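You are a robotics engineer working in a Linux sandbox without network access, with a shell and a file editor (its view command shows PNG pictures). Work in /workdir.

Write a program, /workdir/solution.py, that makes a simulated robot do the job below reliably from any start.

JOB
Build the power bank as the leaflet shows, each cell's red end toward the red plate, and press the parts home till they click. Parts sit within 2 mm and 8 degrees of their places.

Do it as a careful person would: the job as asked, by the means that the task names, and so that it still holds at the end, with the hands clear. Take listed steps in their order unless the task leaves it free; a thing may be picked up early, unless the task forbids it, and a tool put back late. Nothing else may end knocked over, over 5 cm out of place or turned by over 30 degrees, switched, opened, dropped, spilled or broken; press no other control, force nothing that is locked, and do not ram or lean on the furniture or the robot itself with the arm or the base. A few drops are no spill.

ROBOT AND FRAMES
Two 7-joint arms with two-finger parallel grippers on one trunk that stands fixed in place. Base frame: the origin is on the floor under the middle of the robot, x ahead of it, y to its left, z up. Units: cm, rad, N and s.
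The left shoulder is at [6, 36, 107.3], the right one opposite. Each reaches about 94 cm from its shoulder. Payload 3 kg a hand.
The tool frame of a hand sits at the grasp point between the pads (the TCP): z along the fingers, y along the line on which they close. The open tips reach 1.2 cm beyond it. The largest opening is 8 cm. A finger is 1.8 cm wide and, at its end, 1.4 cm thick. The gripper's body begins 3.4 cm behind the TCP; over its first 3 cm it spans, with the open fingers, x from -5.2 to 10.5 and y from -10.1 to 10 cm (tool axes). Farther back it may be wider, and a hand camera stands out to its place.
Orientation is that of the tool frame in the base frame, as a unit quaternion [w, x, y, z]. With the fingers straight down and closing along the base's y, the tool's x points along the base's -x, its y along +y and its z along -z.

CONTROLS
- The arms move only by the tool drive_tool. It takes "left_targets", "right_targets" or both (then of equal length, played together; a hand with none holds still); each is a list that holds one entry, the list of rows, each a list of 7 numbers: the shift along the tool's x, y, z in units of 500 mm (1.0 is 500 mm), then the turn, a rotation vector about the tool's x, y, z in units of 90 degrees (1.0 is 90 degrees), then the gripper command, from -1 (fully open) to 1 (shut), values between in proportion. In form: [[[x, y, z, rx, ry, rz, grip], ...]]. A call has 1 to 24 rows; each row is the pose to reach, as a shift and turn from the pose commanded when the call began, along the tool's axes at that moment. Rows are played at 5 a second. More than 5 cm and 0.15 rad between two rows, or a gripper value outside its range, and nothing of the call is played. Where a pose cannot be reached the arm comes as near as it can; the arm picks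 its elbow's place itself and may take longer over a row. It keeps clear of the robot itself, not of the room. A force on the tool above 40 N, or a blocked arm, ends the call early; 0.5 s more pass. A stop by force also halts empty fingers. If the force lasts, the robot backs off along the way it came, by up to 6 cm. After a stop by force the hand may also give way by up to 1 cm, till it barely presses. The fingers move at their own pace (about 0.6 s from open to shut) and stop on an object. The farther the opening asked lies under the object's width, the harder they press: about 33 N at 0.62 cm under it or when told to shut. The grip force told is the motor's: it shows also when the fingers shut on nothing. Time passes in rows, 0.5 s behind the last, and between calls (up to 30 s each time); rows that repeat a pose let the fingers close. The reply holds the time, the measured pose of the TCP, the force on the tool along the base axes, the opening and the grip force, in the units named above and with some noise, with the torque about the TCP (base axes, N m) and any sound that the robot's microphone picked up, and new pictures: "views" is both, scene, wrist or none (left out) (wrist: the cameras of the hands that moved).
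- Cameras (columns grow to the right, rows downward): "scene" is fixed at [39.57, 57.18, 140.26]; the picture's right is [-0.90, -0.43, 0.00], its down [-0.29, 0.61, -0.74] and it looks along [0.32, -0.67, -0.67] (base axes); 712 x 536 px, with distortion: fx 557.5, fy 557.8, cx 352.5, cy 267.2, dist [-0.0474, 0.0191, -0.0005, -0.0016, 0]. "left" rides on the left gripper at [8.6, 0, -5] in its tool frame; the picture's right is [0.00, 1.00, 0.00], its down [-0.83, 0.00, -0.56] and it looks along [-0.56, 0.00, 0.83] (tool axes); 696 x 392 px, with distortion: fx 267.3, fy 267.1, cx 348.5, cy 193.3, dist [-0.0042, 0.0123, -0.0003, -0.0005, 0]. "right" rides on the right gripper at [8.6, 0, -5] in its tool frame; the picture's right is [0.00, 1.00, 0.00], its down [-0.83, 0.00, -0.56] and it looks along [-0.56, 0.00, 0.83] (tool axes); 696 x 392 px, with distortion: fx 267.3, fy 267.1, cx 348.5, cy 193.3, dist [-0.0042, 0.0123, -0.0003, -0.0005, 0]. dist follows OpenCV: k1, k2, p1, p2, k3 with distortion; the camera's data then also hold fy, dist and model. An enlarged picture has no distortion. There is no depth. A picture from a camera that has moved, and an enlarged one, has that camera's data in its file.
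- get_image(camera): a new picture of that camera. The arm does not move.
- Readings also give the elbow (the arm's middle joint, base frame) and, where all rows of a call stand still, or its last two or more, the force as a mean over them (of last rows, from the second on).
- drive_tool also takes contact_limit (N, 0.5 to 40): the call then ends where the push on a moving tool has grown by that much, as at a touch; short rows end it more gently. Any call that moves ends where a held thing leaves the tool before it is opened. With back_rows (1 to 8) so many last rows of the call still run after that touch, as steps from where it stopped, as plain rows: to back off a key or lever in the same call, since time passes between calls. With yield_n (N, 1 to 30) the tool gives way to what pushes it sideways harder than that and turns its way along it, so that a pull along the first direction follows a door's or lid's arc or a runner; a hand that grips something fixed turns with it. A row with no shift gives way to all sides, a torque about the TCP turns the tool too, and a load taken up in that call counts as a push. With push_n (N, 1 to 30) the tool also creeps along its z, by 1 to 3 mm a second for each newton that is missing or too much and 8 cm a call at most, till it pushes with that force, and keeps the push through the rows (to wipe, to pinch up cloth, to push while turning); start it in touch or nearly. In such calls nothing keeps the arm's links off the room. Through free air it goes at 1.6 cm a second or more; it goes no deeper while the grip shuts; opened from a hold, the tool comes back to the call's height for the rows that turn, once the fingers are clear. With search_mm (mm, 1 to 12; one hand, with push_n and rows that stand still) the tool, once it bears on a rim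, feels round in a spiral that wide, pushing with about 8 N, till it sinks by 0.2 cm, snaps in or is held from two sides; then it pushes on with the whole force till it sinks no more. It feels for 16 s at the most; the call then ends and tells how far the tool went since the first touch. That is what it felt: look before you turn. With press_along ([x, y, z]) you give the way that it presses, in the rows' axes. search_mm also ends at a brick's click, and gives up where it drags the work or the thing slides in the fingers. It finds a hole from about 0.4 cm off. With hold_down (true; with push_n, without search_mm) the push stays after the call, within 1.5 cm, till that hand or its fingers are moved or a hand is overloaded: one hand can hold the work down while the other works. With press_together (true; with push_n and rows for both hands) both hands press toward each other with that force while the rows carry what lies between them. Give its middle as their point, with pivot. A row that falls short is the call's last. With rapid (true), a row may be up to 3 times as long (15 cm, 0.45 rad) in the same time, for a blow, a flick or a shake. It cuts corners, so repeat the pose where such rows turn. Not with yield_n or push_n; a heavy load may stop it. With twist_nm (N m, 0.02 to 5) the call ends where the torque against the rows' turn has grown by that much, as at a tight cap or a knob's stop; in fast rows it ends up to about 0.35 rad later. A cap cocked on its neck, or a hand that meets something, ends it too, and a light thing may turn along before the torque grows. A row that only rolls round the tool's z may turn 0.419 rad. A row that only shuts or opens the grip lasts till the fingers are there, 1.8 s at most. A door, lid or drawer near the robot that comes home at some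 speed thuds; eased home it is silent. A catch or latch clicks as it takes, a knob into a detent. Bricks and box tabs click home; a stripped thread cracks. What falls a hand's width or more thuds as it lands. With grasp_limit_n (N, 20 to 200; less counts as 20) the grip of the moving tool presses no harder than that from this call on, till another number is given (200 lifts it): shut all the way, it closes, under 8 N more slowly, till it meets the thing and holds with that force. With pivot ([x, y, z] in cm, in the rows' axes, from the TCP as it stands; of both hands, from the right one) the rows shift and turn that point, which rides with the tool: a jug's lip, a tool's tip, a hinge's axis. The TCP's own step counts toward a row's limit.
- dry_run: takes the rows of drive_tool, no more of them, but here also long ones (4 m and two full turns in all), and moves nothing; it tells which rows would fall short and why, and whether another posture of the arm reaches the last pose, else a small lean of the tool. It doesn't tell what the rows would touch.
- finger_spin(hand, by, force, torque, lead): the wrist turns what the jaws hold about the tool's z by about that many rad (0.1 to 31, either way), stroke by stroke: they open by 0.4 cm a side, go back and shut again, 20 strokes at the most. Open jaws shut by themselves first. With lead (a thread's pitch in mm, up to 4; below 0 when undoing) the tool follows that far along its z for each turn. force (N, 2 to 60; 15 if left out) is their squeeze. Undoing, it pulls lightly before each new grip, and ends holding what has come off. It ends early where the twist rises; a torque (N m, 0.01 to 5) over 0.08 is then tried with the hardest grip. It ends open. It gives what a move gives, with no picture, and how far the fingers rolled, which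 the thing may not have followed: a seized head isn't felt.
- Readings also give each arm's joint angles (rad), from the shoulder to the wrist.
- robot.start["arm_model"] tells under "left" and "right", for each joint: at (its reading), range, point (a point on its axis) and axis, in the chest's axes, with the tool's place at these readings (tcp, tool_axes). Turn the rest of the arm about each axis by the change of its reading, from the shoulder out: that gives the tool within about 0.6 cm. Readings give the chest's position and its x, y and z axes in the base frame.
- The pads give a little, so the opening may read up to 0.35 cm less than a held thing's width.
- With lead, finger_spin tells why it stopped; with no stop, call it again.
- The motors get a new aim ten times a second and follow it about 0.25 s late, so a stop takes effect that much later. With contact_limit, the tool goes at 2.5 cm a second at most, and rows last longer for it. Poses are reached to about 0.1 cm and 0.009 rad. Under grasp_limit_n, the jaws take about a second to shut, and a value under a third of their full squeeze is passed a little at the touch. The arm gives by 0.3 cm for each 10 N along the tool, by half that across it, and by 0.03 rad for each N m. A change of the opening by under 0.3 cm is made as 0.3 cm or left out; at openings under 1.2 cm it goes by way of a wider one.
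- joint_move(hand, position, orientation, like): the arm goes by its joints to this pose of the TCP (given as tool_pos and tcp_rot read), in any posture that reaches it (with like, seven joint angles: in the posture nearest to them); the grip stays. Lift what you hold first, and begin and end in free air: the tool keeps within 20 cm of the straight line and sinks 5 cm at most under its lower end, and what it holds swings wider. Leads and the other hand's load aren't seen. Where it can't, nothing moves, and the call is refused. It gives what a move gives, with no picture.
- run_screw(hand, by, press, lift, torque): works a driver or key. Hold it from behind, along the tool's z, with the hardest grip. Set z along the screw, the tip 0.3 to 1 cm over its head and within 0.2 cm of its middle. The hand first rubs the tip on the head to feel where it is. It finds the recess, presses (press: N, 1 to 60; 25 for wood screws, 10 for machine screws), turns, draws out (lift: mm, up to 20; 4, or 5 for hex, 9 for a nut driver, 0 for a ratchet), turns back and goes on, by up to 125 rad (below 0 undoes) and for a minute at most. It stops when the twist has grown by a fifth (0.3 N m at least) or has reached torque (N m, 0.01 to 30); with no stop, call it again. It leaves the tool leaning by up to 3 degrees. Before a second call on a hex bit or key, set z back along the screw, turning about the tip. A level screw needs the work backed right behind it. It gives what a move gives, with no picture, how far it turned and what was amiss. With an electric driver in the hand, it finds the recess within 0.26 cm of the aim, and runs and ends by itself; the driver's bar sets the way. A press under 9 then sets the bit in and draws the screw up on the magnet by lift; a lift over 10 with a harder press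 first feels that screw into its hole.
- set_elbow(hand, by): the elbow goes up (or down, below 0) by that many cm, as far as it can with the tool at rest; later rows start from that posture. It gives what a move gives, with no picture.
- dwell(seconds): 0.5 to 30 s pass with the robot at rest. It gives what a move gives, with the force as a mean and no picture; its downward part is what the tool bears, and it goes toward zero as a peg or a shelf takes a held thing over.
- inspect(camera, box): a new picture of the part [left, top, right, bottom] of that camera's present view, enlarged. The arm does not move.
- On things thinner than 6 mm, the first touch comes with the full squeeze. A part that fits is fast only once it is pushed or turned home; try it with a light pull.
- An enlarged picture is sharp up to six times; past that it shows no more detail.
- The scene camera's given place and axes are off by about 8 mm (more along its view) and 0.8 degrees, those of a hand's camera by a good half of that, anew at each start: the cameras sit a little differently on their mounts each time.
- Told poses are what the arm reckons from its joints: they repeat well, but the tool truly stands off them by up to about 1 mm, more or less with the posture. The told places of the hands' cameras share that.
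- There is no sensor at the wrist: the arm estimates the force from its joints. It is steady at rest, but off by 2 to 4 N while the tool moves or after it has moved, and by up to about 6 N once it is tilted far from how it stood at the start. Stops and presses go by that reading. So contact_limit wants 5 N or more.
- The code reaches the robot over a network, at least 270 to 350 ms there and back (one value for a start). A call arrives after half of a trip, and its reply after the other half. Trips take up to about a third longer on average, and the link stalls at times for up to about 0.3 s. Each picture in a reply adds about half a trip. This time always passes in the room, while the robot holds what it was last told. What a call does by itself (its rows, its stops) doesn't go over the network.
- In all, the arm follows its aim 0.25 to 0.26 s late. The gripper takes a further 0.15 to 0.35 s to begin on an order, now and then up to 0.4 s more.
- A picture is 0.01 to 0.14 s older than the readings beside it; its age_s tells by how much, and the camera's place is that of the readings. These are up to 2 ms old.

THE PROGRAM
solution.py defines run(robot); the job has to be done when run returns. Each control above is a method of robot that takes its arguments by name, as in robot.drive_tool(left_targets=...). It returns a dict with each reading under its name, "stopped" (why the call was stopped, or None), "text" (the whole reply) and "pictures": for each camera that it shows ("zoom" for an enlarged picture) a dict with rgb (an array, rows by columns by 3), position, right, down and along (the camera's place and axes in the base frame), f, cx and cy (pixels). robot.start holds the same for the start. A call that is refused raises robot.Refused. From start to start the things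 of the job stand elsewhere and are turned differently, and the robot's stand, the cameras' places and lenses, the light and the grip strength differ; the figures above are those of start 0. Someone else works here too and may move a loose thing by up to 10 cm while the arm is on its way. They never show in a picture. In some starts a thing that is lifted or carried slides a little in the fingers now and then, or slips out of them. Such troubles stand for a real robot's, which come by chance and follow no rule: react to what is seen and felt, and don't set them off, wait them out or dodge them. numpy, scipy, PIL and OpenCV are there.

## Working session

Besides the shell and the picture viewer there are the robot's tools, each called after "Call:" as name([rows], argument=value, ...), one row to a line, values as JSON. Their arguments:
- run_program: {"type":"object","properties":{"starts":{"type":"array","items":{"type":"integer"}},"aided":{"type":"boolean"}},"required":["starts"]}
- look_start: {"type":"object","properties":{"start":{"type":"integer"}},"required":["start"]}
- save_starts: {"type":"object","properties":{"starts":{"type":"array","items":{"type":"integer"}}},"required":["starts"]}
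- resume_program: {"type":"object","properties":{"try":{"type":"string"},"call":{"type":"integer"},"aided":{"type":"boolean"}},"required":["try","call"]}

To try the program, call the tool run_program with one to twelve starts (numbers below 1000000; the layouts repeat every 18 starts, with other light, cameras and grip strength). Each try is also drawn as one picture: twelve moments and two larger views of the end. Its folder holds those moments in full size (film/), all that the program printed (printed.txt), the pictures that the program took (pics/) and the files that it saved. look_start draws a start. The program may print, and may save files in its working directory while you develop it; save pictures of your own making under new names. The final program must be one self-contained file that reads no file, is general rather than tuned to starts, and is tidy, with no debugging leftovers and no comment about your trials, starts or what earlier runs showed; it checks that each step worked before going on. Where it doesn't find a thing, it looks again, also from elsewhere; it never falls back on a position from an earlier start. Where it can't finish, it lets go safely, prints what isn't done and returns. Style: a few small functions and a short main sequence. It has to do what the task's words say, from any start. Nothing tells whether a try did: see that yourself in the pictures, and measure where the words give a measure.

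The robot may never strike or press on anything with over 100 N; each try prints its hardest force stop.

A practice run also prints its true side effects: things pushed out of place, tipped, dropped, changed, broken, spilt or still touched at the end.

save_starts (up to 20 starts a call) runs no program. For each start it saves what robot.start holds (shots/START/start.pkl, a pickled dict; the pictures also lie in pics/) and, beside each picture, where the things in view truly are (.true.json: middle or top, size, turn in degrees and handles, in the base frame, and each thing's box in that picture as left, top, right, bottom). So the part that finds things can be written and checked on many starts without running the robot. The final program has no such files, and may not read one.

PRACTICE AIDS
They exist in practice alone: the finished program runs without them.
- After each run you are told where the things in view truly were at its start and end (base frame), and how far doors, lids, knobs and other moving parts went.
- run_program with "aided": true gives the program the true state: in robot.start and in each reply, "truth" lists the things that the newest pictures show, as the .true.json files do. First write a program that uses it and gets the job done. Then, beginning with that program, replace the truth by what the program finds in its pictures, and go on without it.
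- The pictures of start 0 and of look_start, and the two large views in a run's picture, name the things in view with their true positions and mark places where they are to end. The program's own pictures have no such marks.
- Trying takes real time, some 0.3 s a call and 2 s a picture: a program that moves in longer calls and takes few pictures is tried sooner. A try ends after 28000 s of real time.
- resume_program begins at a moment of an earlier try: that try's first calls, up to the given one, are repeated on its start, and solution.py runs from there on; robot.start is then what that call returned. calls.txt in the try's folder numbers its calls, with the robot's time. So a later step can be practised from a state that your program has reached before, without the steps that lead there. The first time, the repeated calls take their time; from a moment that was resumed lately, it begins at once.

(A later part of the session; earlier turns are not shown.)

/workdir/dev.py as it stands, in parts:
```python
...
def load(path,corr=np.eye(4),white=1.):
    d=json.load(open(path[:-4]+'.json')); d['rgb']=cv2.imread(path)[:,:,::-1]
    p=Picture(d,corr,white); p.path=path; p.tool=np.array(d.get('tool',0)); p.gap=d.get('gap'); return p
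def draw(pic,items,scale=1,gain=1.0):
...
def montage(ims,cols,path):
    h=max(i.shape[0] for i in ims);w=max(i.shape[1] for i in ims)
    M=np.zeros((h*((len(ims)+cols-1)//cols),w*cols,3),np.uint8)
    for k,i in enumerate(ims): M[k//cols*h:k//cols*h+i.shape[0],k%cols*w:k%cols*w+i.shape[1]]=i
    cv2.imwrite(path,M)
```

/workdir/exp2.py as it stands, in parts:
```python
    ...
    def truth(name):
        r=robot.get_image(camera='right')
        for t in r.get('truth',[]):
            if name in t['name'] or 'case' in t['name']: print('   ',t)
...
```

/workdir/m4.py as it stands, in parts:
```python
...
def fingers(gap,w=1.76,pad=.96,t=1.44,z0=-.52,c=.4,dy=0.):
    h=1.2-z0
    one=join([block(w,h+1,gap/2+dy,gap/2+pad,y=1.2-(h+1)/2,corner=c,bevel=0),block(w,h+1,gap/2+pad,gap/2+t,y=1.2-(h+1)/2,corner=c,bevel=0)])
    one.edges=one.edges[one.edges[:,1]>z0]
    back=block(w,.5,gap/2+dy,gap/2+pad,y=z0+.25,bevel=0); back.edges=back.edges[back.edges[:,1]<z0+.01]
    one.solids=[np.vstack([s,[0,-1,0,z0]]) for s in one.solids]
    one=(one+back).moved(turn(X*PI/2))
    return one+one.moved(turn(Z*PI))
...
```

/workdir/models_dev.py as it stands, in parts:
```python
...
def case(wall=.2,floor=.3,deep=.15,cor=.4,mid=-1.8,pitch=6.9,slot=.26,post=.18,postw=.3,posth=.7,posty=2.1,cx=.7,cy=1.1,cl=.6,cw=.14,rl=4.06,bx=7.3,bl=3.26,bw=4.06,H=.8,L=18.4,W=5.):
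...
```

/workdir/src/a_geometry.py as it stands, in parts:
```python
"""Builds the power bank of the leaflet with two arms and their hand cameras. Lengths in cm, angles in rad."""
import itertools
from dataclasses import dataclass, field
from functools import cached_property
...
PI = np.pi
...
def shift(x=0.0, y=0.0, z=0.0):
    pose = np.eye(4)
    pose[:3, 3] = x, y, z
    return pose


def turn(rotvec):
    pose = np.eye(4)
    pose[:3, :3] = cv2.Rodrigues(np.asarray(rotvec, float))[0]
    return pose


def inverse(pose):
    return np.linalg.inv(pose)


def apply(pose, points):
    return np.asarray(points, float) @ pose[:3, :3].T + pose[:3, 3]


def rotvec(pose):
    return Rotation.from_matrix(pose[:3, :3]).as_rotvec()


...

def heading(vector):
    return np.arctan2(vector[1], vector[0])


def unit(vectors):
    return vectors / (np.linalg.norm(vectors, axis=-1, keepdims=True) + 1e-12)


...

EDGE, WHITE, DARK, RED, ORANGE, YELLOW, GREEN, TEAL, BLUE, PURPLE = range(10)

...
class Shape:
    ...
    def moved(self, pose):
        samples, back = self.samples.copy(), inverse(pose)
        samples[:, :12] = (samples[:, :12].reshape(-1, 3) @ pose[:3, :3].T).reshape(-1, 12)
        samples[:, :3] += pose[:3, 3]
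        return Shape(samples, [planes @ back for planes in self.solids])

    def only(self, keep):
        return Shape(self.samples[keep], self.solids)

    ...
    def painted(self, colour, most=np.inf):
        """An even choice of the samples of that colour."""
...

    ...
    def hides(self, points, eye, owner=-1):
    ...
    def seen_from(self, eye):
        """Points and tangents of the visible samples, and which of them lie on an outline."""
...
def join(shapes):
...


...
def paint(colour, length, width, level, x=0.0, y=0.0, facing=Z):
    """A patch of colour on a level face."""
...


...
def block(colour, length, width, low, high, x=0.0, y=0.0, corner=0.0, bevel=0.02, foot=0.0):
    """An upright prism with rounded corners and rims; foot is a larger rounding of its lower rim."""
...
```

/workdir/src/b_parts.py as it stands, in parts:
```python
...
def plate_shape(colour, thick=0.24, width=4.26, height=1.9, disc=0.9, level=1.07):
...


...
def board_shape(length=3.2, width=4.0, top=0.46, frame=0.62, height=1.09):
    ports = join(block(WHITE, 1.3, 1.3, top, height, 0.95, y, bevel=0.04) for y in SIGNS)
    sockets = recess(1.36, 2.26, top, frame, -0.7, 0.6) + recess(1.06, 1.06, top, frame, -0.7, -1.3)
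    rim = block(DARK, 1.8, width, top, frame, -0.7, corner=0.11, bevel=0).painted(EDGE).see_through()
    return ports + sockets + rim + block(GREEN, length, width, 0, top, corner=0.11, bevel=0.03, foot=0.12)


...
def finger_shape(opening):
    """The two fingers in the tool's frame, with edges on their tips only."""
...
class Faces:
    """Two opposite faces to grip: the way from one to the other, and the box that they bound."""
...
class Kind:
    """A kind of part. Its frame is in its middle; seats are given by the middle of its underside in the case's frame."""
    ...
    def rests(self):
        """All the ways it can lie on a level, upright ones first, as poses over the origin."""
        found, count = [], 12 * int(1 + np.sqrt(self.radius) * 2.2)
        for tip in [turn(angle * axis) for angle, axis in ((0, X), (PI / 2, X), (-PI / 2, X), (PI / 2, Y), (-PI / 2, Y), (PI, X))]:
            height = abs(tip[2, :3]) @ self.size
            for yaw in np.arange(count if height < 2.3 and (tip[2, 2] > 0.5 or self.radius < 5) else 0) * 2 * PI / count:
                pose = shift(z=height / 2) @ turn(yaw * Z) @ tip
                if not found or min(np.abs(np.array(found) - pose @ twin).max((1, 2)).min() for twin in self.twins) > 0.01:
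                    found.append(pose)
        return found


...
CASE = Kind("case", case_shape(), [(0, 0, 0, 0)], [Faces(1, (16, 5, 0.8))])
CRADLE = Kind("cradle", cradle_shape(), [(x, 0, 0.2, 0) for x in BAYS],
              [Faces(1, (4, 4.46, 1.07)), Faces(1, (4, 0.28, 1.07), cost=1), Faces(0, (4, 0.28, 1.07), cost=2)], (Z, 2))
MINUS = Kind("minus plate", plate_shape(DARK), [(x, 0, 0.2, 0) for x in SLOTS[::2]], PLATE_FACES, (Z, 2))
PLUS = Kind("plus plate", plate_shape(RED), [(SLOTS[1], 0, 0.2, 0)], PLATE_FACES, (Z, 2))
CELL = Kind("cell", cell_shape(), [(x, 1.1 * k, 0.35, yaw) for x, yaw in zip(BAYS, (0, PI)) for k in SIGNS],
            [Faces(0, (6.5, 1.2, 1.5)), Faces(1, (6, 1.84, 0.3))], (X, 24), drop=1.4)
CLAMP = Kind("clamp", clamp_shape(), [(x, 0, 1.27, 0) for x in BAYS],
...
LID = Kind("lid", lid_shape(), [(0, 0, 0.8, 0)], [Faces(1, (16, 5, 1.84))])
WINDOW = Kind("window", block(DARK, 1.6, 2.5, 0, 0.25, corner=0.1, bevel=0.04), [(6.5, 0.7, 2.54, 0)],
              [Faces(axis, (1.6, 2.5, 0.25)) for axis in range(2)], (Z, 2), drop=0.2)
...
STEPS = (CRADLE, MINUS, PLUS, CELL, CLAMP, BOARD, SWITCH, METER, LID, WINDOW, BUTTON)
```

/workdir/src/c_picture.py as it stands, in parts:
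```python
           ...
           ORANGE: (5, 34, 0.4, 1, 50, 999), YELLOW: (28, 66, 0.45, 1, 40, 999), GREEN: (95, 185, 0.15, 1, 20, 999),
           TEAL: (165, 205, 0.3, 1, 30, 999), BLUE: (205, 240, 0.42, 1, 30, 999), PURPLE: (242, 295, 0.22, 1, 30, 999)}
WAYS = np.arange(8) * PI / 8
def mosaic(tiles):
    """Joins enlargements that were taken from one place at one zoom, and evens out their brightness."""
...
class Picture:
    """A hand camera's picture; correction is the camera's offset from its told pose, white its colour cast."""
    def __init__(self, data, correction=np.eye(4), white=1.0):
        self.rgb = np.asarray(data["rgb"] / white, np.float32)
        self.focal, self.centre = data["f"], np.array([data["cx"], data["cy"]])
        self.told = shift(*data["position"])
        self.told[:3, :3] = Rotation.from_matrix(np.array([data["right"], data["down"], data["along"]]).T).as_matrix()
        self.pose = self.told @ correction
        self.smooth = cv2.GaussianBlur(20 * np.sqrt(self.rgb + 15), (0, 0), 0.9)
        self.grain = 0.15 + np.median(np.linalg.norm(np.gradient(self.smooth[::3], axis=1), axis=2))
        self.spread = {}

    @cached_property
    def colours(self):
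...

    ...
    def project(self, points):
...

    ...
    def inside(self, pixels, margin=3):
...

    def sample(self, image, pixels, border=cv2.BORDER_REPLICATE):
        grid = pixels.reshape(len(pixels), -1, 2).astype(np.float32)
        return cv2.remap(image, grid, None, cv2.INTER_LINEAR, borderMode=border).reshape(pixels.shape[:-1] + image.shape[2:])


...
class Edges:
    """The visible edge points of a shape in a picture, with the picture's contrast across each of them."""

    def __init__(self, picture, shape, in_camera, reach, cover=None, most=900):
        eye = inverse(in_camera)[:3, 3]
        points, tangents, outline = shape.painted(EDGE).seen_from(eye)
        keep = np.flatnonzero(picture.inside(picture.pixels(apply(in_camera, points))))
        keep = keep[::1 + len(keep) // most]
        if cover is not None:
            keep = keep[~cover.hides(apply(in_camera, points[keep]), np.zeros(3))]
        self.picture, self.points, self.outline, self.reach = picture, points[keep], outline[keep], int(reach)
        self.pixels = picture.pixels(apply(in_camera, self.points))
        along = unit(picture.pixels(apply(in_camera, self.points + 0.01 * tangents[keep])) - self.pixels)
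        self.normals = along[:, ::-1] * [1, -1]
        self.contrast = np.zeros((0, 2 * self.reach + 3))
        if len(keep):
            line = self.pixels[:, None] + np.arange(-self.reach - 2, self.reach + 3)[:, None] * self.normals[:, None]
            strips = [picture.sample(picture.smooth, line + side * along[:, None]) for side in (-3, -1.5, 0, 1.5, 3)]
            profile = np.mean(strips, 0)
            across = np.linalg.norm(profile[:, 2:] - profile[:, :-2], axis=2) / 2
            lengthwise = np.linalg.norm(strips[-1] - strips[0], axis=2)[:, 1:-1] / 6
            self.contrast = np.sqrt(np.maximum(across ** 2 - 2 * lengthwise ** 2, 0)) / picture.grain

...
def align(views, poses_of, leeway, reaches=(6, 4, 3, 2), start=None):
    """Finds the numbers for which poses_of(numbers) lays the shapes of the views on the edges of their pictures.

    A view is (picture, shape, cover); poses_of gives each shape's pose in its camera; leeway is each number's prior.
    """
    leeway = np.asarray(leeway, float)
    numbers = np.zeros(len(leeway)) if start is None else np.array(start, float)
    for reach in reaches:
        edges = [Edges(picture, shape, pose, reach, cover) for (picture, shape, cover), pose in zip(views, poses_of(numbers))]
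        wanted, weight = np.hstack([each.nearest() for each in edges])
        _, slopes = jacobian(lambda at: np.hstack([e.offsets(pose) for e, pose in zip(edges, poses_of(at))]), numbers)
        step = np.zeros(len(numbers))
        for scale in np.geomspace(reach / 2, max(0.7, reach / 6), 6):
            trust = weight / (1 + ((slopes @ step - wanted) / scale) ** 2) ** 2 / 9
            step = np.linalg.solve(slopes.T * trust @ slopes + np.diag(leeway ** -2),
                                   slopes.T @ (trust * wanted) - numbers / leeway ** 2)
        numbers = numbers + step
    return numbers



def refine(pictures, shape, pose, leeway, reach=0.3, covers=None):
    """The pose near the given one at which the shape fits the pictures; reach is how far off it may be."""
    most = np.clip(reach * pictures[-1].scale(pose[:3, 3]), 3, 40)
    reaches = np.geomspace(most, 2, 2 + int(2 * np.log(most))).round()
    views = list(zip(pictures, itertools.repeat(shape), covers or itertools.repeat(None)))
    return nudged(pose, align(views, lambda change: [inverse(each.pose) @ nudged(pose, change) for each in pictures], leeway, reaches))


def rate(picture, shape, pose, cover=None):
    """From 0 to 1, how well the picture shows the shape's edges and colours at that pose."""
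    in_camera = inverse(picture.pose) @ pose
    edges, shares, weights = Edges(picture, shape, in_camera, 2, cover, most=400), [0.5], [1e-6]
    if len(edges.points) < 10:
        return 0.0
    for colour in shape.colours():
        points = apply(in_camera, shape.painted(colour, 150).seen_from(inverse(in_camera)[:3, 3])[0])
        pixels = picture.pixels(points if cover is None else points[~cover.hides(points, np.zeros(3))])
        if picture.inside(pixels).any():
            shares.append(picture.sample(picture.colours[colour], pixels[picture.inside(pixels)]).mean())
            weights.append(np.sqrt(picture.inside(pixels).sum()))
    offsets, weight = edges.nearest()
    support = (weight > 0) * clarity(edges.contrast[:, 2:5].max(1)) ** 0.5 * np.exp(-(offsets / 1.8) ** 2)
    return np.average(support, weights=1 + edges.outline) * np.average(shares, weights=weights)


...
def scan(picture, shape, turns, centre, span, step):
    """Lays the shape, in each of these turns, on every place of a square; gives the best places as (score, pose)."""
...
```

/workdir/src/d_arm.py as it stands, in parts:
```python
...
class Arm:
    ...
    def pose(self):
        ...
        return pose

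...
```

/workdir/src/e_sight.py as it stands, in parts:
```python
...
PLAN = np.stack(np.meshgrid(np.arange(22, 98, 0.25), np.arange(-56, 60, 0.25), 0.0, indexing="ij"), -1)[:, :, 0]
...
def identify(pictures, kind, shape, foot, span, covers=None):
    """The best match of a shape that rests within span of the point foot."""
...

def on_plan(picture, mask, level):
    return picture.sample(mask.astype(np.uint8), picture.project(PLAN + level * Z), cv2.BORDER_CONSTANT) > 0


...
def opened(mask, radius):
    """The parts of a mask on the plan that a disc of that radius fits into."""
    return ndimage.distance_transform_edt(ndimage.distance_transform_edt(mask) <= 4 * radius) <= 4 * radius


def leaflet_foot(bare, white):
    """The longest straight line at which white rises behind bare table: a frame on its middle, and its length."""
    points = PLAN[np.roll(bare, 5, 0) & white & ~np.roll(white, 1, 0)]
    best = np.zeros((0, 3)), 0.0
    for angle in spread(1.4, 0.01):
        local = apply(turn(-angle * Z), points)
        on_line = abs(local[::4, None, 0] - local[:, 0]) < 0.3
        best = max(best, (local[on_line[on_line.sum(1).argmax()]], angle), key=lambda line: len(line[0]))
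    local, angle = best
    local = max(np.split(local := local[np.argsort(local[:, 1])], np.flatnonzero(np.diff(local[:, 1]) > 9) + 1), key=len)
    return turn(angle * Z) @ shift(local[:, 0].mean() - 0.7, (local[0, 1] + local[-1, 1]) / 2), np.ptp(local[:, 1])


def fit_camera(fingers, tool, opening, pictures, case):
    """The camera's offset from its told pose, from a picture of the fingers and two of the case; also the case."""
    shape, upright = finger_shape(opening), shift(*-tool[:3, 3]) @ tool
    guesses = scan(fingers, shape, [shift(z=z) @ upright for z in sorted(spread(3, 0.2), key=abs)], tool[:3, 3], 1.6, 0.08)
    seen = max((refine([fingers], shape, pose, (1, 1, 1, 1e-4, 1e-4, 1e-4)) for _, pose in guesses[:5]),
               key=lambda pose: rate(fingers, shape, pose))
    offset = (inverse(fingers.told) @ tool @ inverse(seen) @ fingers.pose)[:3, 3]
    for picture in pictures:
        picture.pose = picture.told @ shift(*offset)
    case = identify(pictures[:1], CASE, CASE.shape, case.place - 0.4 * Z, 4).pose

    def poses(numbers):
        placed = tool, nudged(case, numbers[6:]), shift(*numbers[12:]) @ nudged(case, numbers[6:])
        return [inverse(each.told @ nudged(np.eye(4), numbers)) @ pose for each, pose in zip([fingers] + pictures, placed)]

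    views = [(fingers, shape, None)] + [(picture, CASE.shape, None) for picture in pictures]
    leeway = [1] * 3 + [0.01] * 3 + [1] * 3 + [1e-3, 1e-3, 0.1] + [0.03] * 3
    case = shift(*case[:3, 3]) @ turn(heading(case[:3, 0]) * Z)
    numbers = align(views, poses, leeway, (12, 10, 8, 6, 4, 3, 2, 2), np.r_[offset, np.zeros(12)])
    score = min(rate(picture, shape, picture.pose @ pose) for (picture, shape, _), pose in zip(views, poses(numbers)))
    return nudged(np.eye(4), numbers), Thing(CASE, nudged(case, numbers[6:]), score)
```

```bash
cd /workdir && cat > t_col.py <<'EOF'
from dev import *
import pickle,collections
S=pickle.load(open('sur.pkl','rb')); cal=pickle.load(open('cal.pkl','rb'))
runs=sorted({s[0] for s in S}); K={k.name:k for k in STEPS}; st=collections.defaultdict(list); ims=[]
def hsv(p,px):
    c=p.sample(cv2.GaussianBlur(p.rgb,(0,0),.9),px); return cv2.cvtColor(c[None],cv2.COLOR_RGB2HSV)[0]
def add(p,kind,T):
    for c in kind.shape.colours():
        pts=kind.shape.painted(c).seen_from(apply(inverse(T),p.pose[:3,3]))[0]; px=p.project(apply(T,pts)); px=px[p.inside(px)]
        if len(px)>2:
            h=hsv(p,px); h[:,0]=(h[:,0]+40)%360-40; st[kind.name,int(c)].append(np.percentile(h,[25,75],axis=0))
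def crop(p,pt,r=45):
    u=p.project(np.array(pt)); im=cv2.getRectSubPix(np.clip(p.rgb,0,255).astype(np.uint8),(2*r,2*r),tuple(map(float,u)))[:,:,::-1]; return cv2.resize(im,(170,170))
for r in runs:
    tr=json.load(open(r+'/truth.json'))
    P=[load(f'{r}/{a}_s{k}.png',*cal[r,a][:2]) for a in('left','right') for k in(0,1)]
    for s in S:
        if s[0]==r and (0<=s[5]<.6 and s[4]>.5 or s[1]=='button' and s[4]>.8): add(P[s[2]],K[s[1]],s[3])
    for t in tr:
        k={'cell cradle':CRADLE,'minus plate':MINUS,'power bank case':CASE}.get(t['name'])
        if k:
            for p in P: add(p,k,shift(*t['centre'])@turn(Z*np.radians(t['yaw'])))
    b=max([s for s in S if s[0]==r and s[1]=='button'],key=lambda s:s[4]); bd=[t for t in tr if t['name']=='control board'][0]
    B=shift(*bd['centre'])@turn(Z*np.radians(bd['yaw'])); print(r[-2:],apply(inverse(B),b[3][:3,3]),end=' ')
    l=apply(inverse(B),b[3][:3,3]); 
    ims.append(crop(P[b[2]],b[3][:3,3],130))
    for n in('control board','charge meter'):
        c=np.array([t for t in tr if t['name']==n][0]['centre']); p=min(P,key=lambda p:np.linalg.norm(p.project(c)-[667,370])); ims.append(crop(p,c,55))
    print()
for k,v in st.items():
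    v=np.array(v); print(k,len(v),'lo',np.percentile(v[:,0],[2,20],axis=0).T.round(2).tolist(),'hi',np.percentile(v[:,1],[80,98],axis=0).T.round(2).tolist())
montage(ims,9,'pics/p1.png')
EOF
python3 t_col.py
```

```text
38 [ 4.948 12.746 -0.449] 
39 [ 4.875 12.815 -0.247] 
40 [ 4.729 12.802 -0.355] 
41 [ 4.416 12.494 -0.375] 
42 [ 4.844 12.755 -0.327] 
43 [ 4.86  12.723 -0.324] 
44 [ 4.755 12.764 -0.417] 
45 [ 4.581 12.836 -0.252] 
46 [ 4.903 12.758 -0.306] 
47 [ 4.96  12.883 -0.39 ] 
48 [ 4.833 12.712 -0.332] 
49 [ 4.87  12.898 -0.377] 
50 [ 4.859 12.737 -0.356] 
51 [ 5.09  12.706 -0.417] 
52 [ 4.741 12.842 -0.369] 
53 [ 4.311 12.651 -0.257] 
54 [ 4.688 12.762 -0.417] 
55 [ 4.983 12.75  -0.315] 
('plus plate', 3) 35 lo [[-11.72, -8.06], [0.16, 0.31], [47.6, 56.86]] hi [[4.25, 13.09], [0.79, 0.89], [189.3, 207.74]]
('cell', 3) 255 lo [[-10.35, -4.47], [0.46, 0.58], [78.48, 113.81]] hi [[12.54, 14.85], [0.83, 0.91], [212.52, 237.15]]
('cell', 9) 255 lo [[252.05, 257.15], [0.37, 0.41], [81.87, 111.14]] hi [[268.18, 269.4], [0.57, 0.6], [202.35, 230.9]]
('clamp', 5) 91 lo [[37.0, 38.83], [0.58, 0.65], [104.59, 125.83]] hi [[47.55, 51.01], [0.83, 0.91], [235.45, 248.91]]
('board', 1) 40 lo [[82.65, 145.85], [0.01, 0.01], [44.88, 71.33]] hi [[226.77, 243.54], [0.15, 0.24], [245.97, 266.69]]
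('board', 6) 40 lo [[139.23, 147.47], [0.12, 0.14], [42.25, 57.88]] hi [[166.81, 175.19], [0.43, 0.53], [122.24, 133.41]]
('switch', 2) 6 lo [[107.27, 169.79], [0.07, 0.17], [31.83, 32.83]] hi [[215.66, 228.01], [0.32, 0.33], [53.06, 54.97]]
('switch', 8) 34 lo [[204.28, 209.5], [0.31, 0.51], [47.26, 65.6]] hi [[222.01, 225.22], [0.69, 0.74], [184.32, 208.24]]
('meter', 1) 64 lo [[19.31, 115.83], [0.0, 0.01], [101.96, 117.98]] hi [[257.14, 285.33], [0.08, 0.14], [253.23, 275.9]]
('lid', 7) 40 lo [[178.25, 181.21], [0.37, 0.45], [132.25, 148.27]] hi [[193.1, 195.54], [0.63, 0.65], [194.88, 207.68]]
('button', 4) 32 lo [[13.67, 16.74], [0.57, 0.64], [91.99, 116.21]] hi [[27.95, 31.06], [0.8, 0.86], [243.67, 249.21]]
('case', 1) 72 lo [[49.1, 135.7], [0.0, 0.01], [83.23, 139.14]] hi [[249.79, 259.03], [0.05, 0.08], [236.71, 255.73]]
('case', 3) 58 lo [[-12.71, -4.58], [0.09, 0.36], [138.65, 172.11]] hi [[7.4, 10.81], [0.56, 0.67], [208.66, 225.94]]
('minus plate', 2) 76 lo [[194.77, 209.34], [0.07, 0.08], [19.78, 24.64]] hi [[231.31, 241.06], [0.15, 0.18], [61.62, 75.51]]
('cradle', 2) 109 lo [[153.83, 195.22], [0.09, 0.1], [34.6, 42.75]] hi [[223.7, 229.39], [0.16, 0.21], [102.3, 116.46]]
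('meter', 2) 21 lo [[61.58, 128.09], [0.01, 0.09], [24.63, 33.43]] hi [[192.66, 260.55], [0.32, 0.36], [105.33, 110.12]]
```

View /workdir/pics/p1.png

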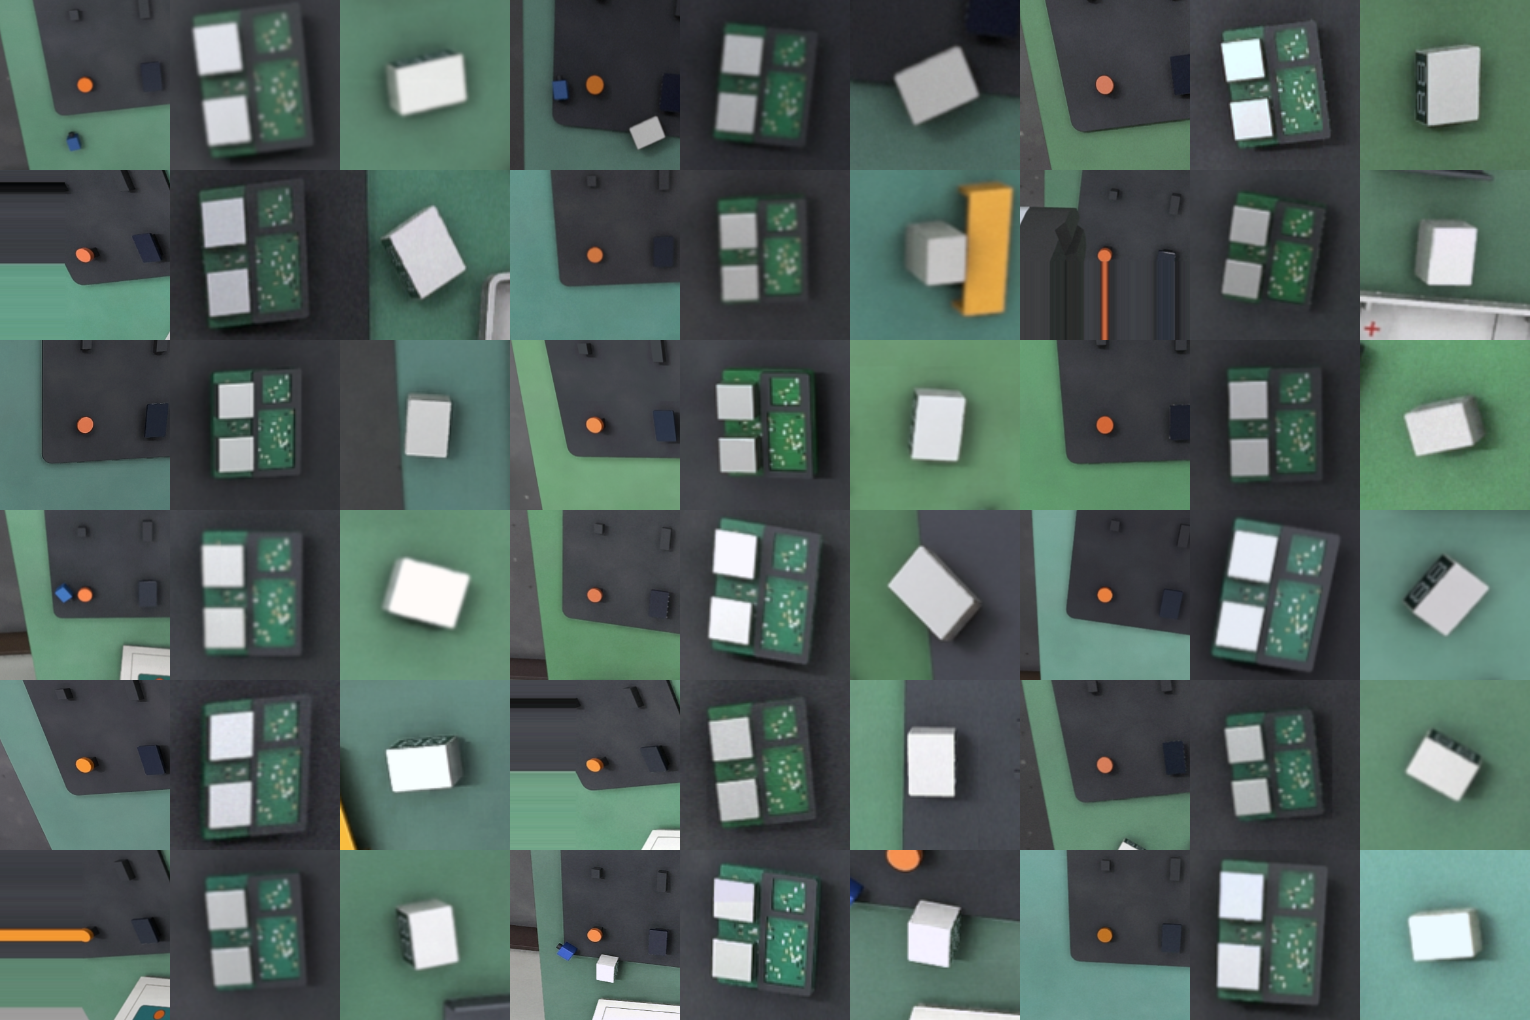

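```bash
cd /workdir && cat > t_win.py <<'EOF'
from dev import *
import pickle
S=pickle.load(open('sur.pkl','rb')); cal=pickle.load(open('cal.pkl','rb'))
for r in sorted({s[0] for s in S}):
    tr=json.load(open(r+'/truth.json'))
    P=[load(f'{r}/{a}_s{k}.png',*cal[r,a][:2]) for a in('left','right') for k in(0,1)]
    b=max([s for s in S if s[0]==r and s[1]=='button'],key=lambda s:s[4]); bd=np.array([t for t in tr if t['name']=='control board'][0]['centre'])
    yaw=heading(b[3][:3,3]-bd)-np.arctan2(12.75,4.8); B=shift(*bd)@turn(Z*yaw); w=apply(B,[0,12.75,-.3])
    p=min(P,key=lambda p:np.linalg.norm(p.project(w)-[667,370]))
    th=identify([p],WINDOW,WINDOW.shape,w-.25*Z,1.5)
    o=[]
    for T in (th.pose,B@shift(2.5,10,-1)):
        c=p.sample(cv2.GaussianBlur(p.rgb,(0,0),.9),p.project(apply(T,paint(1,1.3,2,.12).samples[:,:3]))); o.append(np.percentile(cv2.cvtColor(c[None],cv2.COLOR_RGB2HSV)[0],[10,90],axis=0).T.round(2).ravel())
    print(r[-2:],round(th.score,2),apply(inverse(B),th.place).round(1),*o)
import pickle
st=pickle.load(open('shots/0/start.pkl','rb'))
print([j['range'] for j in st['arm_model']['left']['joints']] if 'joints' in st['arm_model']['left'] else st['arm_model']['left'])
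EOF
python3 t_win.py
```

```text
38 0.7 [-0.8 12.7 -0.4] [222.35 224.43   0.27   0.28  61.13  62.56] [220.76 228.17   0.09   0.11  72.33  75.96]
39 0.58 [ 0.2 13.3  0.3] [225.56 245.45   0.13   0.25  28.37  36.26] [225.23 234.36   0.1    0.12  47.16  48.71]
40 0.92 [-0.8 12.8 -0.4] [223.37 228.48   0.34   0.39  44.13  46.11] [221.93 235.89   0.08   0.1   69.8   73.03]
41 0.75 [-0.5 12.8 -0.4] [222.19 228.12   0.28   0.32  52.48  55.4 ] [219.41 235.96   0.09   0.13  54.8   58.26]
42 0.64 [-0.8 12.7 -0.4] [224.83 229.41   0.28   0.29  49.52  51.22] [219.34 232.87   0.06   0.08  62.47  65.27]
43 0.79 [-0.8 12.7 -0.4] [222.85 226.8    0.33   0.36  49.89  51.48] [216.6  227.44   0.08   0.1   71.75  74.56]
44 0.87 [-0.8 12.8 -0.4] [219.81 222.16   0.35   0.37  49.61  50.25] [220.47 230.69   0.08   0.1   64.03  65.37]
45 0.85 [-0.7 12.8 -0.4] [218.09 219.79   0.37   0.38  70.18  71.57] [224.66 231.2    0.09   0.1   75.23  78.2 ]
46 0.79 [-0.9 12.8 -0.5] [220.81 225.42   0.31   0.33  41.82  43.71] [220.06 233.75   0.08   0.09  62.16  65.57]
47 0.82 [-0.8 12.9 -0.5] [220.28 224.47   0.2    0.22  69.64  71.56] [217.95 225.25   0.1    0.12  72.96  74.88]
48 0.73 [-0.8 12.7 -0.4] [226.82 232.57   0.2    0.21  63.89  65.45] [218.98 228.55   0.07   0.09  77.62  81.04]
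49 0.81 [-0.8 12.9 -0.5] [222.21 224.46   0.29   0.3   57.46  59.12] [226.39 233.21   0.1    0.11  59.09  62.11]
50 0.66 [-0.9 13.  -0.4] [221.8  228.42   0.25   0.27  65.66  68.02] [223.66 243.5    0.09   0.12  68.04  73.51]
51 0.65 [-1.  12.9 -0.4] [215.96 223.35   0.18   0.22  63.84  66.88] [214.65 231.15   0.08   0.1   72.57  77.98]
52 0.81 [-0.8 12.8 -0.4] [217.61 221.39   0.37   0.4   45.57  47.16] [222.46 230.88   0.08   0.1   66.13  69.63]
53 0.72 [-0.6 12.8 -0.4] [224.69 227.54   0.2    0.22  58.66  60.04] [226.61 237.72   0.07   0.09  67.93  69.54]
54 0.77 [-0.8 12.7 -0.4] [226.57 234.68   0.21   0.23  72.66  74.87] [217.27 223.43   0.1    0.11  70.67  74.44]
55 0.77 [-0.8 12.8 -0.4] [219.51 224.1    0.26   0.28  60.13  62.  ] [218.75 231.67   0.06   0.08  66.44  70.3 ]
{'at': [0.36006, -0.06964, 0.09495, 2.19493, 0.00768, 1.01596, 0.45134], 'range': [[-2.86234, 2.86234], [-1.72788, 1.72788], [-2.86234, 2.86234], [0.10472, 3.03687], [-2.86234, 2.86234], [-0.57596, 3.12414], [-3.64774, 2.07694]], 'point': [[6.0, 36.0, 0.0], [6.0, 36.0, 0.0], [3.94, 36.77, 31.52], [11.33, 33.16, 32.09], [44.6, 16.99, 18.88], [44.6, 16.99, 18.88], [52.52, 13.15, 8.18]], 'axis': [[0.0, 0.0, -1.0], [0.3524, 0.9359, 0.0], [0.0651, -0.0245, -0.9976], [0.4393, 0.8983, 0.0066], [-0.7651, 0.3703, 0.5267], [0.4357, 0.9001, 0.0001], [-0.0001, -0.0001, 1.0]], 'slides': [False, False, False, False, False, False, False], 'tcp': [52.52, 13.15, -1.82], 'tool_axes': [[-1.0, -0.0005, -0.0001], [-0.0005, 1.0, 0.0001], [0.0001, 0.0001, -1.0]]}
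```

```bash
cd /workdir && python3 - <<'EOF'
import re
def sub(f,a,b,n=1):
    s=open(f).read(); assert a in s,(f,a); open(f,'w').write(s.replace(a,b,n))
sub('src/a_geometry.py','TEAL, BLUE, PURPLE = range(10)','TEAL, BLUE, NAVY, PURPLE = range(11)')
sub('src/a_geometry.py','from dataclasses import dataclass, field','from dataclasses import dataclass')
sub('src/c_picture.py','''TEAL: (165, 205, 0.3, 1, 30, 999), BLUE: (205, 240, 0.42, 1, 30, 999), PURPLE: (242, 295, 0.22, 1, 30, 999)}''',
'''TEAL: (170, 205, 0.3, 1, 30, 999), BLUE: (203, 240, 0.42, 1, 30, 999), NAVY: (205, 250, 0.16, 0.6, 12, 115),
           PURPLE: (242, 295, 0.22, 1, 30, 999)}''')
sub('src/c_picture.py','''    def sample(self''','''    def blank(self, thing):
        """Takes a known thing's colours out, so that it is not found again."""
        hull = cv2.convexHull(np.clip(self.project(thing.cloud), -9999, 9999).astype(np.int32))
        for colour in thing.kind.shape.colours():
            cv2.fillConvexPoly(self.colours[colour], hull, 0)

    def sample(self''')
sub('src/c_picture.py','    return numbers\n\n\n\n','    return numbers\n\n\n')
b='src/b_parts.py'
sub(b,'Kind("window", block(DARK','Kind("window", block(NAVY')
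sub(b,'''    return ports + sockets + rim + block(GREEN, length, width, 0, top, corner=0.11, bevel=0.03, foot=0.12)''',
'''    base = block(GREEN, length, width, 0, top, corner=0.11, bevel=0.03, foot=0.12)
    base = base.only((base.samples[:, 14] == EDGE) | (base.samples[:, 8] < 0.5))
    patches = [paint(GREEN, 1, 2, top, -0.7, 0.6), paint(GREEN, 0.7, 0.7, top, -0.7, -1.3), paint(DARK, 1.6, 0.1, frame, -0.7, -0.65),
               paint(DARK, 0.1, 3.7, frame, -1.49), paint(DARK, 0.1, 3.7, frame, 0.08)]
    return ports + sockets + rim + base + join(patches)''')
sub(b,'''            for yaw in np.arange(count if height < 2.3 and (tip[2, 2] > 0.5 or self.radius < 5) else 0) * 2 * PI / count:''',
'''            steady = height < min(2.3, 4 * min(self.size)) and (tip[2, 2] > 0.5 or self.radius < 4.5)
            for yaw in np.arange(count * steady) * 2 * PI / count:''')
sub(b,'''CELL = Kind(''','''RACK = Kind("plates", join(plate_shape(colour).moved(shift(x)) for colour, x in ((DARK, -4.2), (RED, 0), (DARK, 4.2))), [], [], (Z, 2))
CELL = Kind(''')
sub(b,'[Faces(0, (6.5, 1.2, 1.5)), Faces(1, (6, 1.84, 0.3))]','[Faces(0, (6.5, 1.2, 1.5)), Faces(1, (6, 1.84, 0.5))]')
EOF
cat > src/d_arm.py <<'EOF'


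# ---------------------------------------------------------------- arms

DOWN = turn(PI * Y)
MOUNT = shift(8.6, 0, -5.1) @ turn(-0.6 * Y) @ turn(PI / 2 * Z)
FRAME = np.array([696, 390])
STIFFNESS = 20  # N for each cm that the tool is driven into a thing
SKID = 0.27     # for each such cm, how far it would slide away from the shoulder


class Trouble(Exception):
    """A step did not work as planned."""


class Arm:
    def __init__(self, robot, name, side):
        self.robot, self.name, self.side, self.reply = robot, name, side, robot.start
        self.shoulder = np.add(robot.start["chest position"], (6, 36 * side, 0))
        self.home = shift(*self.shoulder + (30, 12 * side, -1)) @ DOWN
        self.lens = Picture(robot.get_image(camera=name)["pictures"][name])
        self.correction, self.white = np.eye(4), 1.0
        self.opening, self.shunned = 8.0, []

    def read(self, key):
        return np.array(self.reply[f"{self.name}_{key}"], float)

    def pose(self):
        pose = shift(*self.read("tool_pos"))
        pose[:3, :3] = Rotation.from_quat(np.roll(self.read("tcp_rot"), -1)).as_matrix()
        return pose

    def numbers(self, pose):
        """Position, lean from the vertical, and yaw within the wrist's range."""
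        lean = unit(np.cross(-Z, pose[:3, 2])) * np.arccos(np.clip(-pose[2, 2], -1, 1))
        middle = heading(apply(pose, -20.7 * Z) - self.shoulder) - 0.785 * self.side
        return np.r_[pose[:3, 3], lean, middle + wrapped(heading((turn(-lean) @ pose @ DOWN)[:3, 0]) - middle)]

    def strain(self, poses):
        """How awkward each of these poses is for the arm; infinite beyond its reach."""
        along = poses[..., :3, 2]
        flange = poses[..., :3, 3] - 20.7 * along - self.shoulder
        span = np.hypot((flange * along).sum(-1), np.linalg.norm(np.cross(flange, along), axis=-1) - 8.8)
        roll = abs(wrapped(heading(poses[..., :3, 1].T) - PI / 2 - heading(flange.T) + 0.785 * self.side))
        cost = np.maximum(abs(span - 48) - 14, 0) ** 2 / 20 + 0.2 * roll + 4 * np.maximum(roll - 2.1, 0)
        for failed in self.shunned:
            cost = cost + 6 * np.exp(-(((poses - failed) / [0.5, 0.5, 0.5, 4]) ** 2).sum((-2, -1)))
        return np.where((23 < span) & (span < 70.3) & (roll < 2.6), cost, np.inf)

    def line(self, start, goal, step=4.5):
        """Poses from start to goal, a row apart, slower toward both ends."""
        first, change = self.numbers(start), self.numbers(goal) - self.numbers(start)
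        rows = max(np.linalg.norm(change[:3]) / step, (np.linalg.norm(change[3:6]) + abs(change[6])) / 0.145)
        shares = np.cumsum([0.5, *[1] * int(rows), 0.5, 0.15])
        return [shift(*at[:3]) @ turn(at[3:6]) @ turn(at[6] * Z) @ DOWN for at in first + np.outer(shares / shares[-1], change)]

    def play(self, poses, rest=2, **options):
        """Drives through the poses and rests for some rows; tells why it was stopped on the way, if it was."""
        poses, grip = [self.pose()] + poses + poses[-1:] * rest, np.clip(1 - self.opening / 4, -1, 1)
        for first in range(0, len(poses) - 1, 20):
            steps = inverse(poses[first]) @ np.array(poses[first + 1:first + 21])
            rows = [np.r_[step[:3, 3] / 50, rotvec(step) / (PI / 2), grip].tolist() for step in steps]
            self.reply = self.robot.drive_tool(**{self.name + "_targets": [rows]}, **options)
            if self.reply["stopped"]:
                break
        return self.reply["stopped"]

    def follow(self, poses, rest=2, **options):
        """Drives through free air and checks that the tool got there."""
        if self.play(poses, rest, **options):
            raise Trouble(f"the {self.name} arm was stopped: {self.reply['stopped']}")
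        if distance(self.pose(), poses[-1], 8) > 0.6:
            self.shunned.append(poses[-1])
            raise Trouble(f"the {self.name} arm fell short")

    def move(self, goal, step=4.5, rest=2):
        self.follow(self.line(self.pose(), goal, step), rest)

    def settle(self, goal):
        """Goes to a pose nearby and works off what error is left."""
        for _ in range(4):
            self.move(goal, 1.0)
            if distance(self.pose(), goal, 6) < 0.03:
                break

    def feel(self, goal, step=0.2):
        """Goes slowly toward the goal till the tool touches something; gives how far above the goal it ends."""
        self.play(self.line(self.pose(), goal, step), contact_limit=6)
        return self.pose()[2, 3] - goal[2, 3]

    def rise(self, height, step=1.5):
        self.move(shift(z=height) @ self.pose(), step, rest=0)

    def press(self, force):
        """Presses down on what the tool touches and eases off again; gives the force that it came to."""
        way = -Z - SKID * unit((self.pose()[:3, 3] - self.shoulder) * (1, 1, 0))
        depth = 0.0
        while depth < 2.5 and (missing := force - self.read("contact_force")[2]) > 2:
            step = np.clip(0.7 * missing / STIFFNESS, 0.1, 0.7)
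            if self.play([shift(*way * step * k / 4) @ self.pose() for k in range(1, 5)]):
                return force
            depth += step
        reached = self.read("contact_force")[2]
        self.play([shift(*-way * depth * k / 4) @ self.pose() for k in range(1, 5)], rest=0)
        return reached

    def grip(self, opening):
        self.opening = opening
        self.play([self.pose()], rest=4)
        return self.read("finger_gap")

    def photo(self, points, least_zoom=1.0):
        """An enlarged picture of these points, joined from several where one would be too coarse."""
        pixels = np.clip(self.lens.pixels(apply(inverse(self.pose() @ MOUNT @ self.correction), points)), 0, FRAME)
        middle, extent = (pixels.max(0) + pixels.min(0)) / 2, np.ptp(pixels, axis=0) + 20
        size = np.round(FRAME / np.clip(min(FRAME / extent), least_zoom, 6))
        tiles = []
        for offset in itertools.product(*map(spread, np.minimum(extent, FRAME), 0.94 * size)):
            corner = np.clip(np.round(middle + offset - size / 2), 0, FRAME - size)
            tiles.append(self.robot.inspect(camera=self.name, box=[int(v) for v in (*corner, *corner + size)])["pictures"]["zoom"])
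        picture = Picture(mosaic(tiles), self.correction, self.white)
        return picture.behind(finger_shape(self.read("finger_gap")), self.pose())


def looking_at(point, away, yaw, slant):
    """The tool's pose at which its camera looks at the point from that far away, slanted that much from the vertical."""
    camera = shift(*point) @ turn(yaw * Z) @ turn((PI - slant) * Y) @ turn(PI / 2 * Z) @ shift(z=-away)
    return camera @ inverse(MOUNT)
EOF
python3 - <<'EOF'
def sub(f,a,b,n=1):
    s=open(f).read(); assert a in s,(f,a); open(f,'w').write(s.replace(a,b,n))
sub('/workdir/src/a_geometry.py','''def heading(vector):''','''def distance(pose, other, lever):
    """How far two poses are apart; a turn counts as the arc at that lever."""
    return np.hypot(np.linalg.norm((pose - other)[:3, 3]), lever * np.linalg.norm(rotvec(inverse(pose) @ other)))


def wrapped(angle):
    return (angle + PI) % (2 * PI) - PI


def heading(vector):''')
sub('/workdir/src/a_geometry.py','import itertools','import copy\nimport itertools')
c='/workdir/src/c_picture.py'
sub(c,'''        self.spread = {}
''','''        self.spread, self.cover = {}, join([])

    def behind(self, shape, pose):
        """The same picture, in which that shape is known to hide what lies behind it."""
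        picture = copy.copy(self)
        picture.cover = self.cover + shape.only([]).moved(inverse(self.pose) @ pose)
        return picture
''')
sub(c,'in_camera, reach, cover=None, most=900)','in_camera, reach, most=900)')
sub(c,'''        if cover is not None:
            keep = keep[~cover.hides(apply(in_camera, points[keep]), np.zeros(3))]
''','''        keep = keep[~picture.cover.hides(apply(in_camera, points[keep]), np.zeros(3))]
''')
sub(c,'A view is (picture, shape, cover)','A view is (picture, shape)')
sub(c,'[Edges(picture, shape, pose, reach, cover) for (picture, shape, cover), pose','[Edges(picture, shape, pose, reach) for (picture, shape), pose')
sub(c,'leeway, reach=0.3, covers=None)','leeway, reach=0.3)')
sub(c,'views = list(zip(pictures, itertools.repeat(shape), covers or itertools.repeat(None)))','views = [(picture, shape) for picture in pictures]')
sub(c,'def rate(picture, shape, pose, cover=None)','def rate(picture, shape, pose)')
sub(c,'in_camera, 2, cover, most=400)','in_camera, 2, most=400)')
sub(c,'picture.pixels(points if cover is None else points[~cover.hides(points, np.zeros(3))])','picture.pixels(points[~picture.cover.hides(points, np.zeros(3))])')
s=open('/workdir/src/e_sight.py').read()
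i=s.index('LOOSE ='); j=s.index('def on_plan')
s=s[:i]+'''LEVEL = (0.5, 0.5, 0.4, 0.03, 0.03, 0.2)  # leeway of a thing that rests on a level
FREE = (0.5, 0.5, 0.5, 0.15, 0.15, 0.2)


@dataclass(eq=False)
class Thing:
    kind: Kind
    pose: np.ndarray
    score: float = 1.0

    def __lt__(self, other):
        return self.score < other.score

    @property
    def place(self):
        return self.pose[:3, 3]

    @property
    def cloud(self):
        return apply(self.pose, self.kind.cloud)

    def spans(self, point, margin=0.0):
        """Whether the point lies within the thing's outline, seen from above."""
        outline = cv2.convexHull(self.cloud[:, :2].astype(np.float32))
        return cv2.pointPolygonTest(outline, (float(point[0]), float(point[1])), True) > -margin


def match(pictures, kind, pose, leeway, reach=0.3):
    """The thing of that kind that the pictures show near the pose, with its score."""
    pose = refine(pictures, kind.shape, pose, leeway, reach)
    return Thing(kind, pose, np.mean([rate(picture, kind.shape, pose) for picture in pictures]))


def identify(pictures, kind, foot, span, turns=None):
    """The best match of a thing that rests within span of the point foot."""
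    step = 0.1 if kind.radius < 5 else 0.2
    guesses, tried, best = scan(pictures[0], kind.shape, turns or kind.rests, foot, span, step), [], Thing(kind, shift(*foot), 0.0)
    for score, pose in guesses:
        if len(tried) == 4 * len(pictures) or score < max(0.6, guesses[0][0] - 0.08):
            break
        if all(np.linalg.norm(pose[:3] - (other @ twin)[:3]) > 0.7 for other in tried for twin in kind.twins):
            tried.append(pose)
            thing = match(pictures[:1], kind, pose, LEVEL, 2.5 * step)
            thing = match(pictures, kind, thing.pose, FREE, 0.35) if pictures[1:] else thing
            thing.score -= 0.02 * (thing.pose[2, 2] < 0.7)
            best = max(best, thing)
    return best


def search(picture, kind, level, area):
    """Matches of a kind wherever the picture shows its colours within the area (a mask on the plan)."""
    colours = [colour for colour in kind.shape.colours() if colour not in (DARK, GREEN)] or [DARK]
    found, span = [], 3.5 if kind.radius < 5 else 7
    while len(found) < 80:
        spots = PLAN[opened(area & on_plan(picture, sum(picture.colours[colour] for colour in colours), level + 0.6), 0)]
        if not len(spots):
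            break
        near = spots[abs(spots - spots[0]).max(1) <= 2 * span - 2]
        centre = np.clip((near.min(0) + near.max(0)) / 2, spots[0] - span + 1, spots[0] + span - 1)
        found.append(identify([picture], kind, centre + level * Z, span))
        if found[-1].score > 0.6:
            picture.blank(found[-1])
        else:
            area = area & (abs(PLAN - centre).max(2) > span - 0.5)
    return found


def distinct(things, least=0.4):
    """The fair ones of these matches, the best first, and only one at a place."""
    kept = []
    for thing in sorted(things, reverse=True):
        if thing.score > least and not any(other.spans(thing.place, 0.3) for other in kept):
            kept.append(thing)
    return kept


'''+s[j:]
s=s.replace('''    return ndimage.distance_transform_edt(ndimage.distance_transform_edt(mask) <= 4 * radius) <= 4 * radius
''','''    return ndimage.binary_opening(mask, np.ones((1 + round(8 * radius), 2 + round(8 * radius))))


def depth_in(mask):
    """For each point of the plan, how far inside the mask it lies."""
    return ndimage.distance_transform_edt(mask) / 4
''').replace('that a disc of that radius fits into','that are at least twice that wide')
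s=s.replace("np.diff(local[:, 1]) > 9","np.diff(local[:, 1]) > 5")
s=s.replace('identify(pictures[:1], CASE, CASE.shape, case.place','identify(pictures[:1], CASE, case.place')
s=s.replace('[(fingers, shape, None)] + [(picture, CASE.shape, None) for','[(fingers, shape)] + [(picture, CASE.shape) for').replace('(picture, shape, _), pose','(picture, shape), pose')
s=s.replace('''    shape, upright = finger_shape(opening), shift(*-tool[:3, 3]) @ tool
''','''    shape, upright, fingers.cover = finger_shape(opening), shift(*-tool[:3, 3]) @ tool, join([])
''')
open('/workdir/src/e_sight.py','w').write(s)
EOF
cd /workdir; cat > t_cal.py <<'EOF'
from dev import *
import time,pickle
from multiprocessing import Pool
R=sorted(glob.glob('runs/01[12]_start*'))
def one(ra):
    r,a=ra
    tr=json.load(open(r+'/truth.json')); c=[t for t in tr if 'case' in t['name']][0]
    f=load(f'{r}/{a}_f.png'); Q=[load(f'{r}/{a}_c{k}.png') for k in(1,0)]
    corr,C=fit_camera(f,f.tool,f.gap,Q,Thing(CASE,shift(*c['centre'])@shift(.5,-.5,.5)))
    for p in Q+[f]: p.pose=p.told@corr
    sc=[rate(f,finger_shape(f.gap),f.tool)]+[rate(q,CASE.shape,C.pose) for q in Q]
    return r[-2:],a,C.place-c['centre'],round(np.degrees(wrapped(heading(C.pose[:,0])-np.radians(c['yaw']))),1),np.array(sc),corr[:3,3],rotvec(corr),draw(f,[(finger_shape(f.gap),inverse(f.pose)@f.tool)],1,1.5)
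with Pool(2) as p: O=p.map(one,[(r,a) for r in R for a in('left','right')])
O.sort(key=lambda o:-np.linalg.norm(o[2]))
for o in O[:4]: print(*o[:-1])
B=O[:2]; O.sort(key=lambda o:o[4].min())
for o in O[:4]: print(*o[:-1])
montage([o[-1] for o in B+O[:2]],2,'pics/p1.png')
EOF
python3 t_cal.py
```

```text
multiprocessing.pool.RemoteTraceback: 
"""
Traceback (most recent call last):
  File "/workdir/t_cal.py", line 12, in one
    return r[-2:],a,C.place-c['centre'],round(np.degrees(wrapped(heading(C.pose[:,0])-np.radians(c['yaw']))),1),np.array(sc),corr[:3,3],rotvec(corr),draw(f,[(finger_shape(f.gap),inverse(f.pose)@f.tool)],1,1.5)
                                                                                                                                                     ~~~~^^^^^^^^^^^^^^^^^^^^^^^^^^^^^^^^^^^^^^^^^^^^^^^^^^^^^^^^
  File "/workdir/dev.py", line 13, in draw
    e=Edges(pic,shape,T,2,cover[0] if cover else None,most=3000)
TypeError: Edges.__init__() got multiple values for argument 'most'
"""

The above exception was the direct cause of the following exception:

Traceback (most recent call last):
  File "/workdir/t_cal.py", line 13, in <module>
    with Pool(2) as p: O=p.map(one,[(r,a) for r in R for a in('left','right')])
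                         ~~~~~^^^^^^^^^^^^^^^^^^^^^^^^^^^^^^^^^^^^^^^^^^^^^^^^^
TypeError: Edges.__init__() got multiple values for argument 'most'
```

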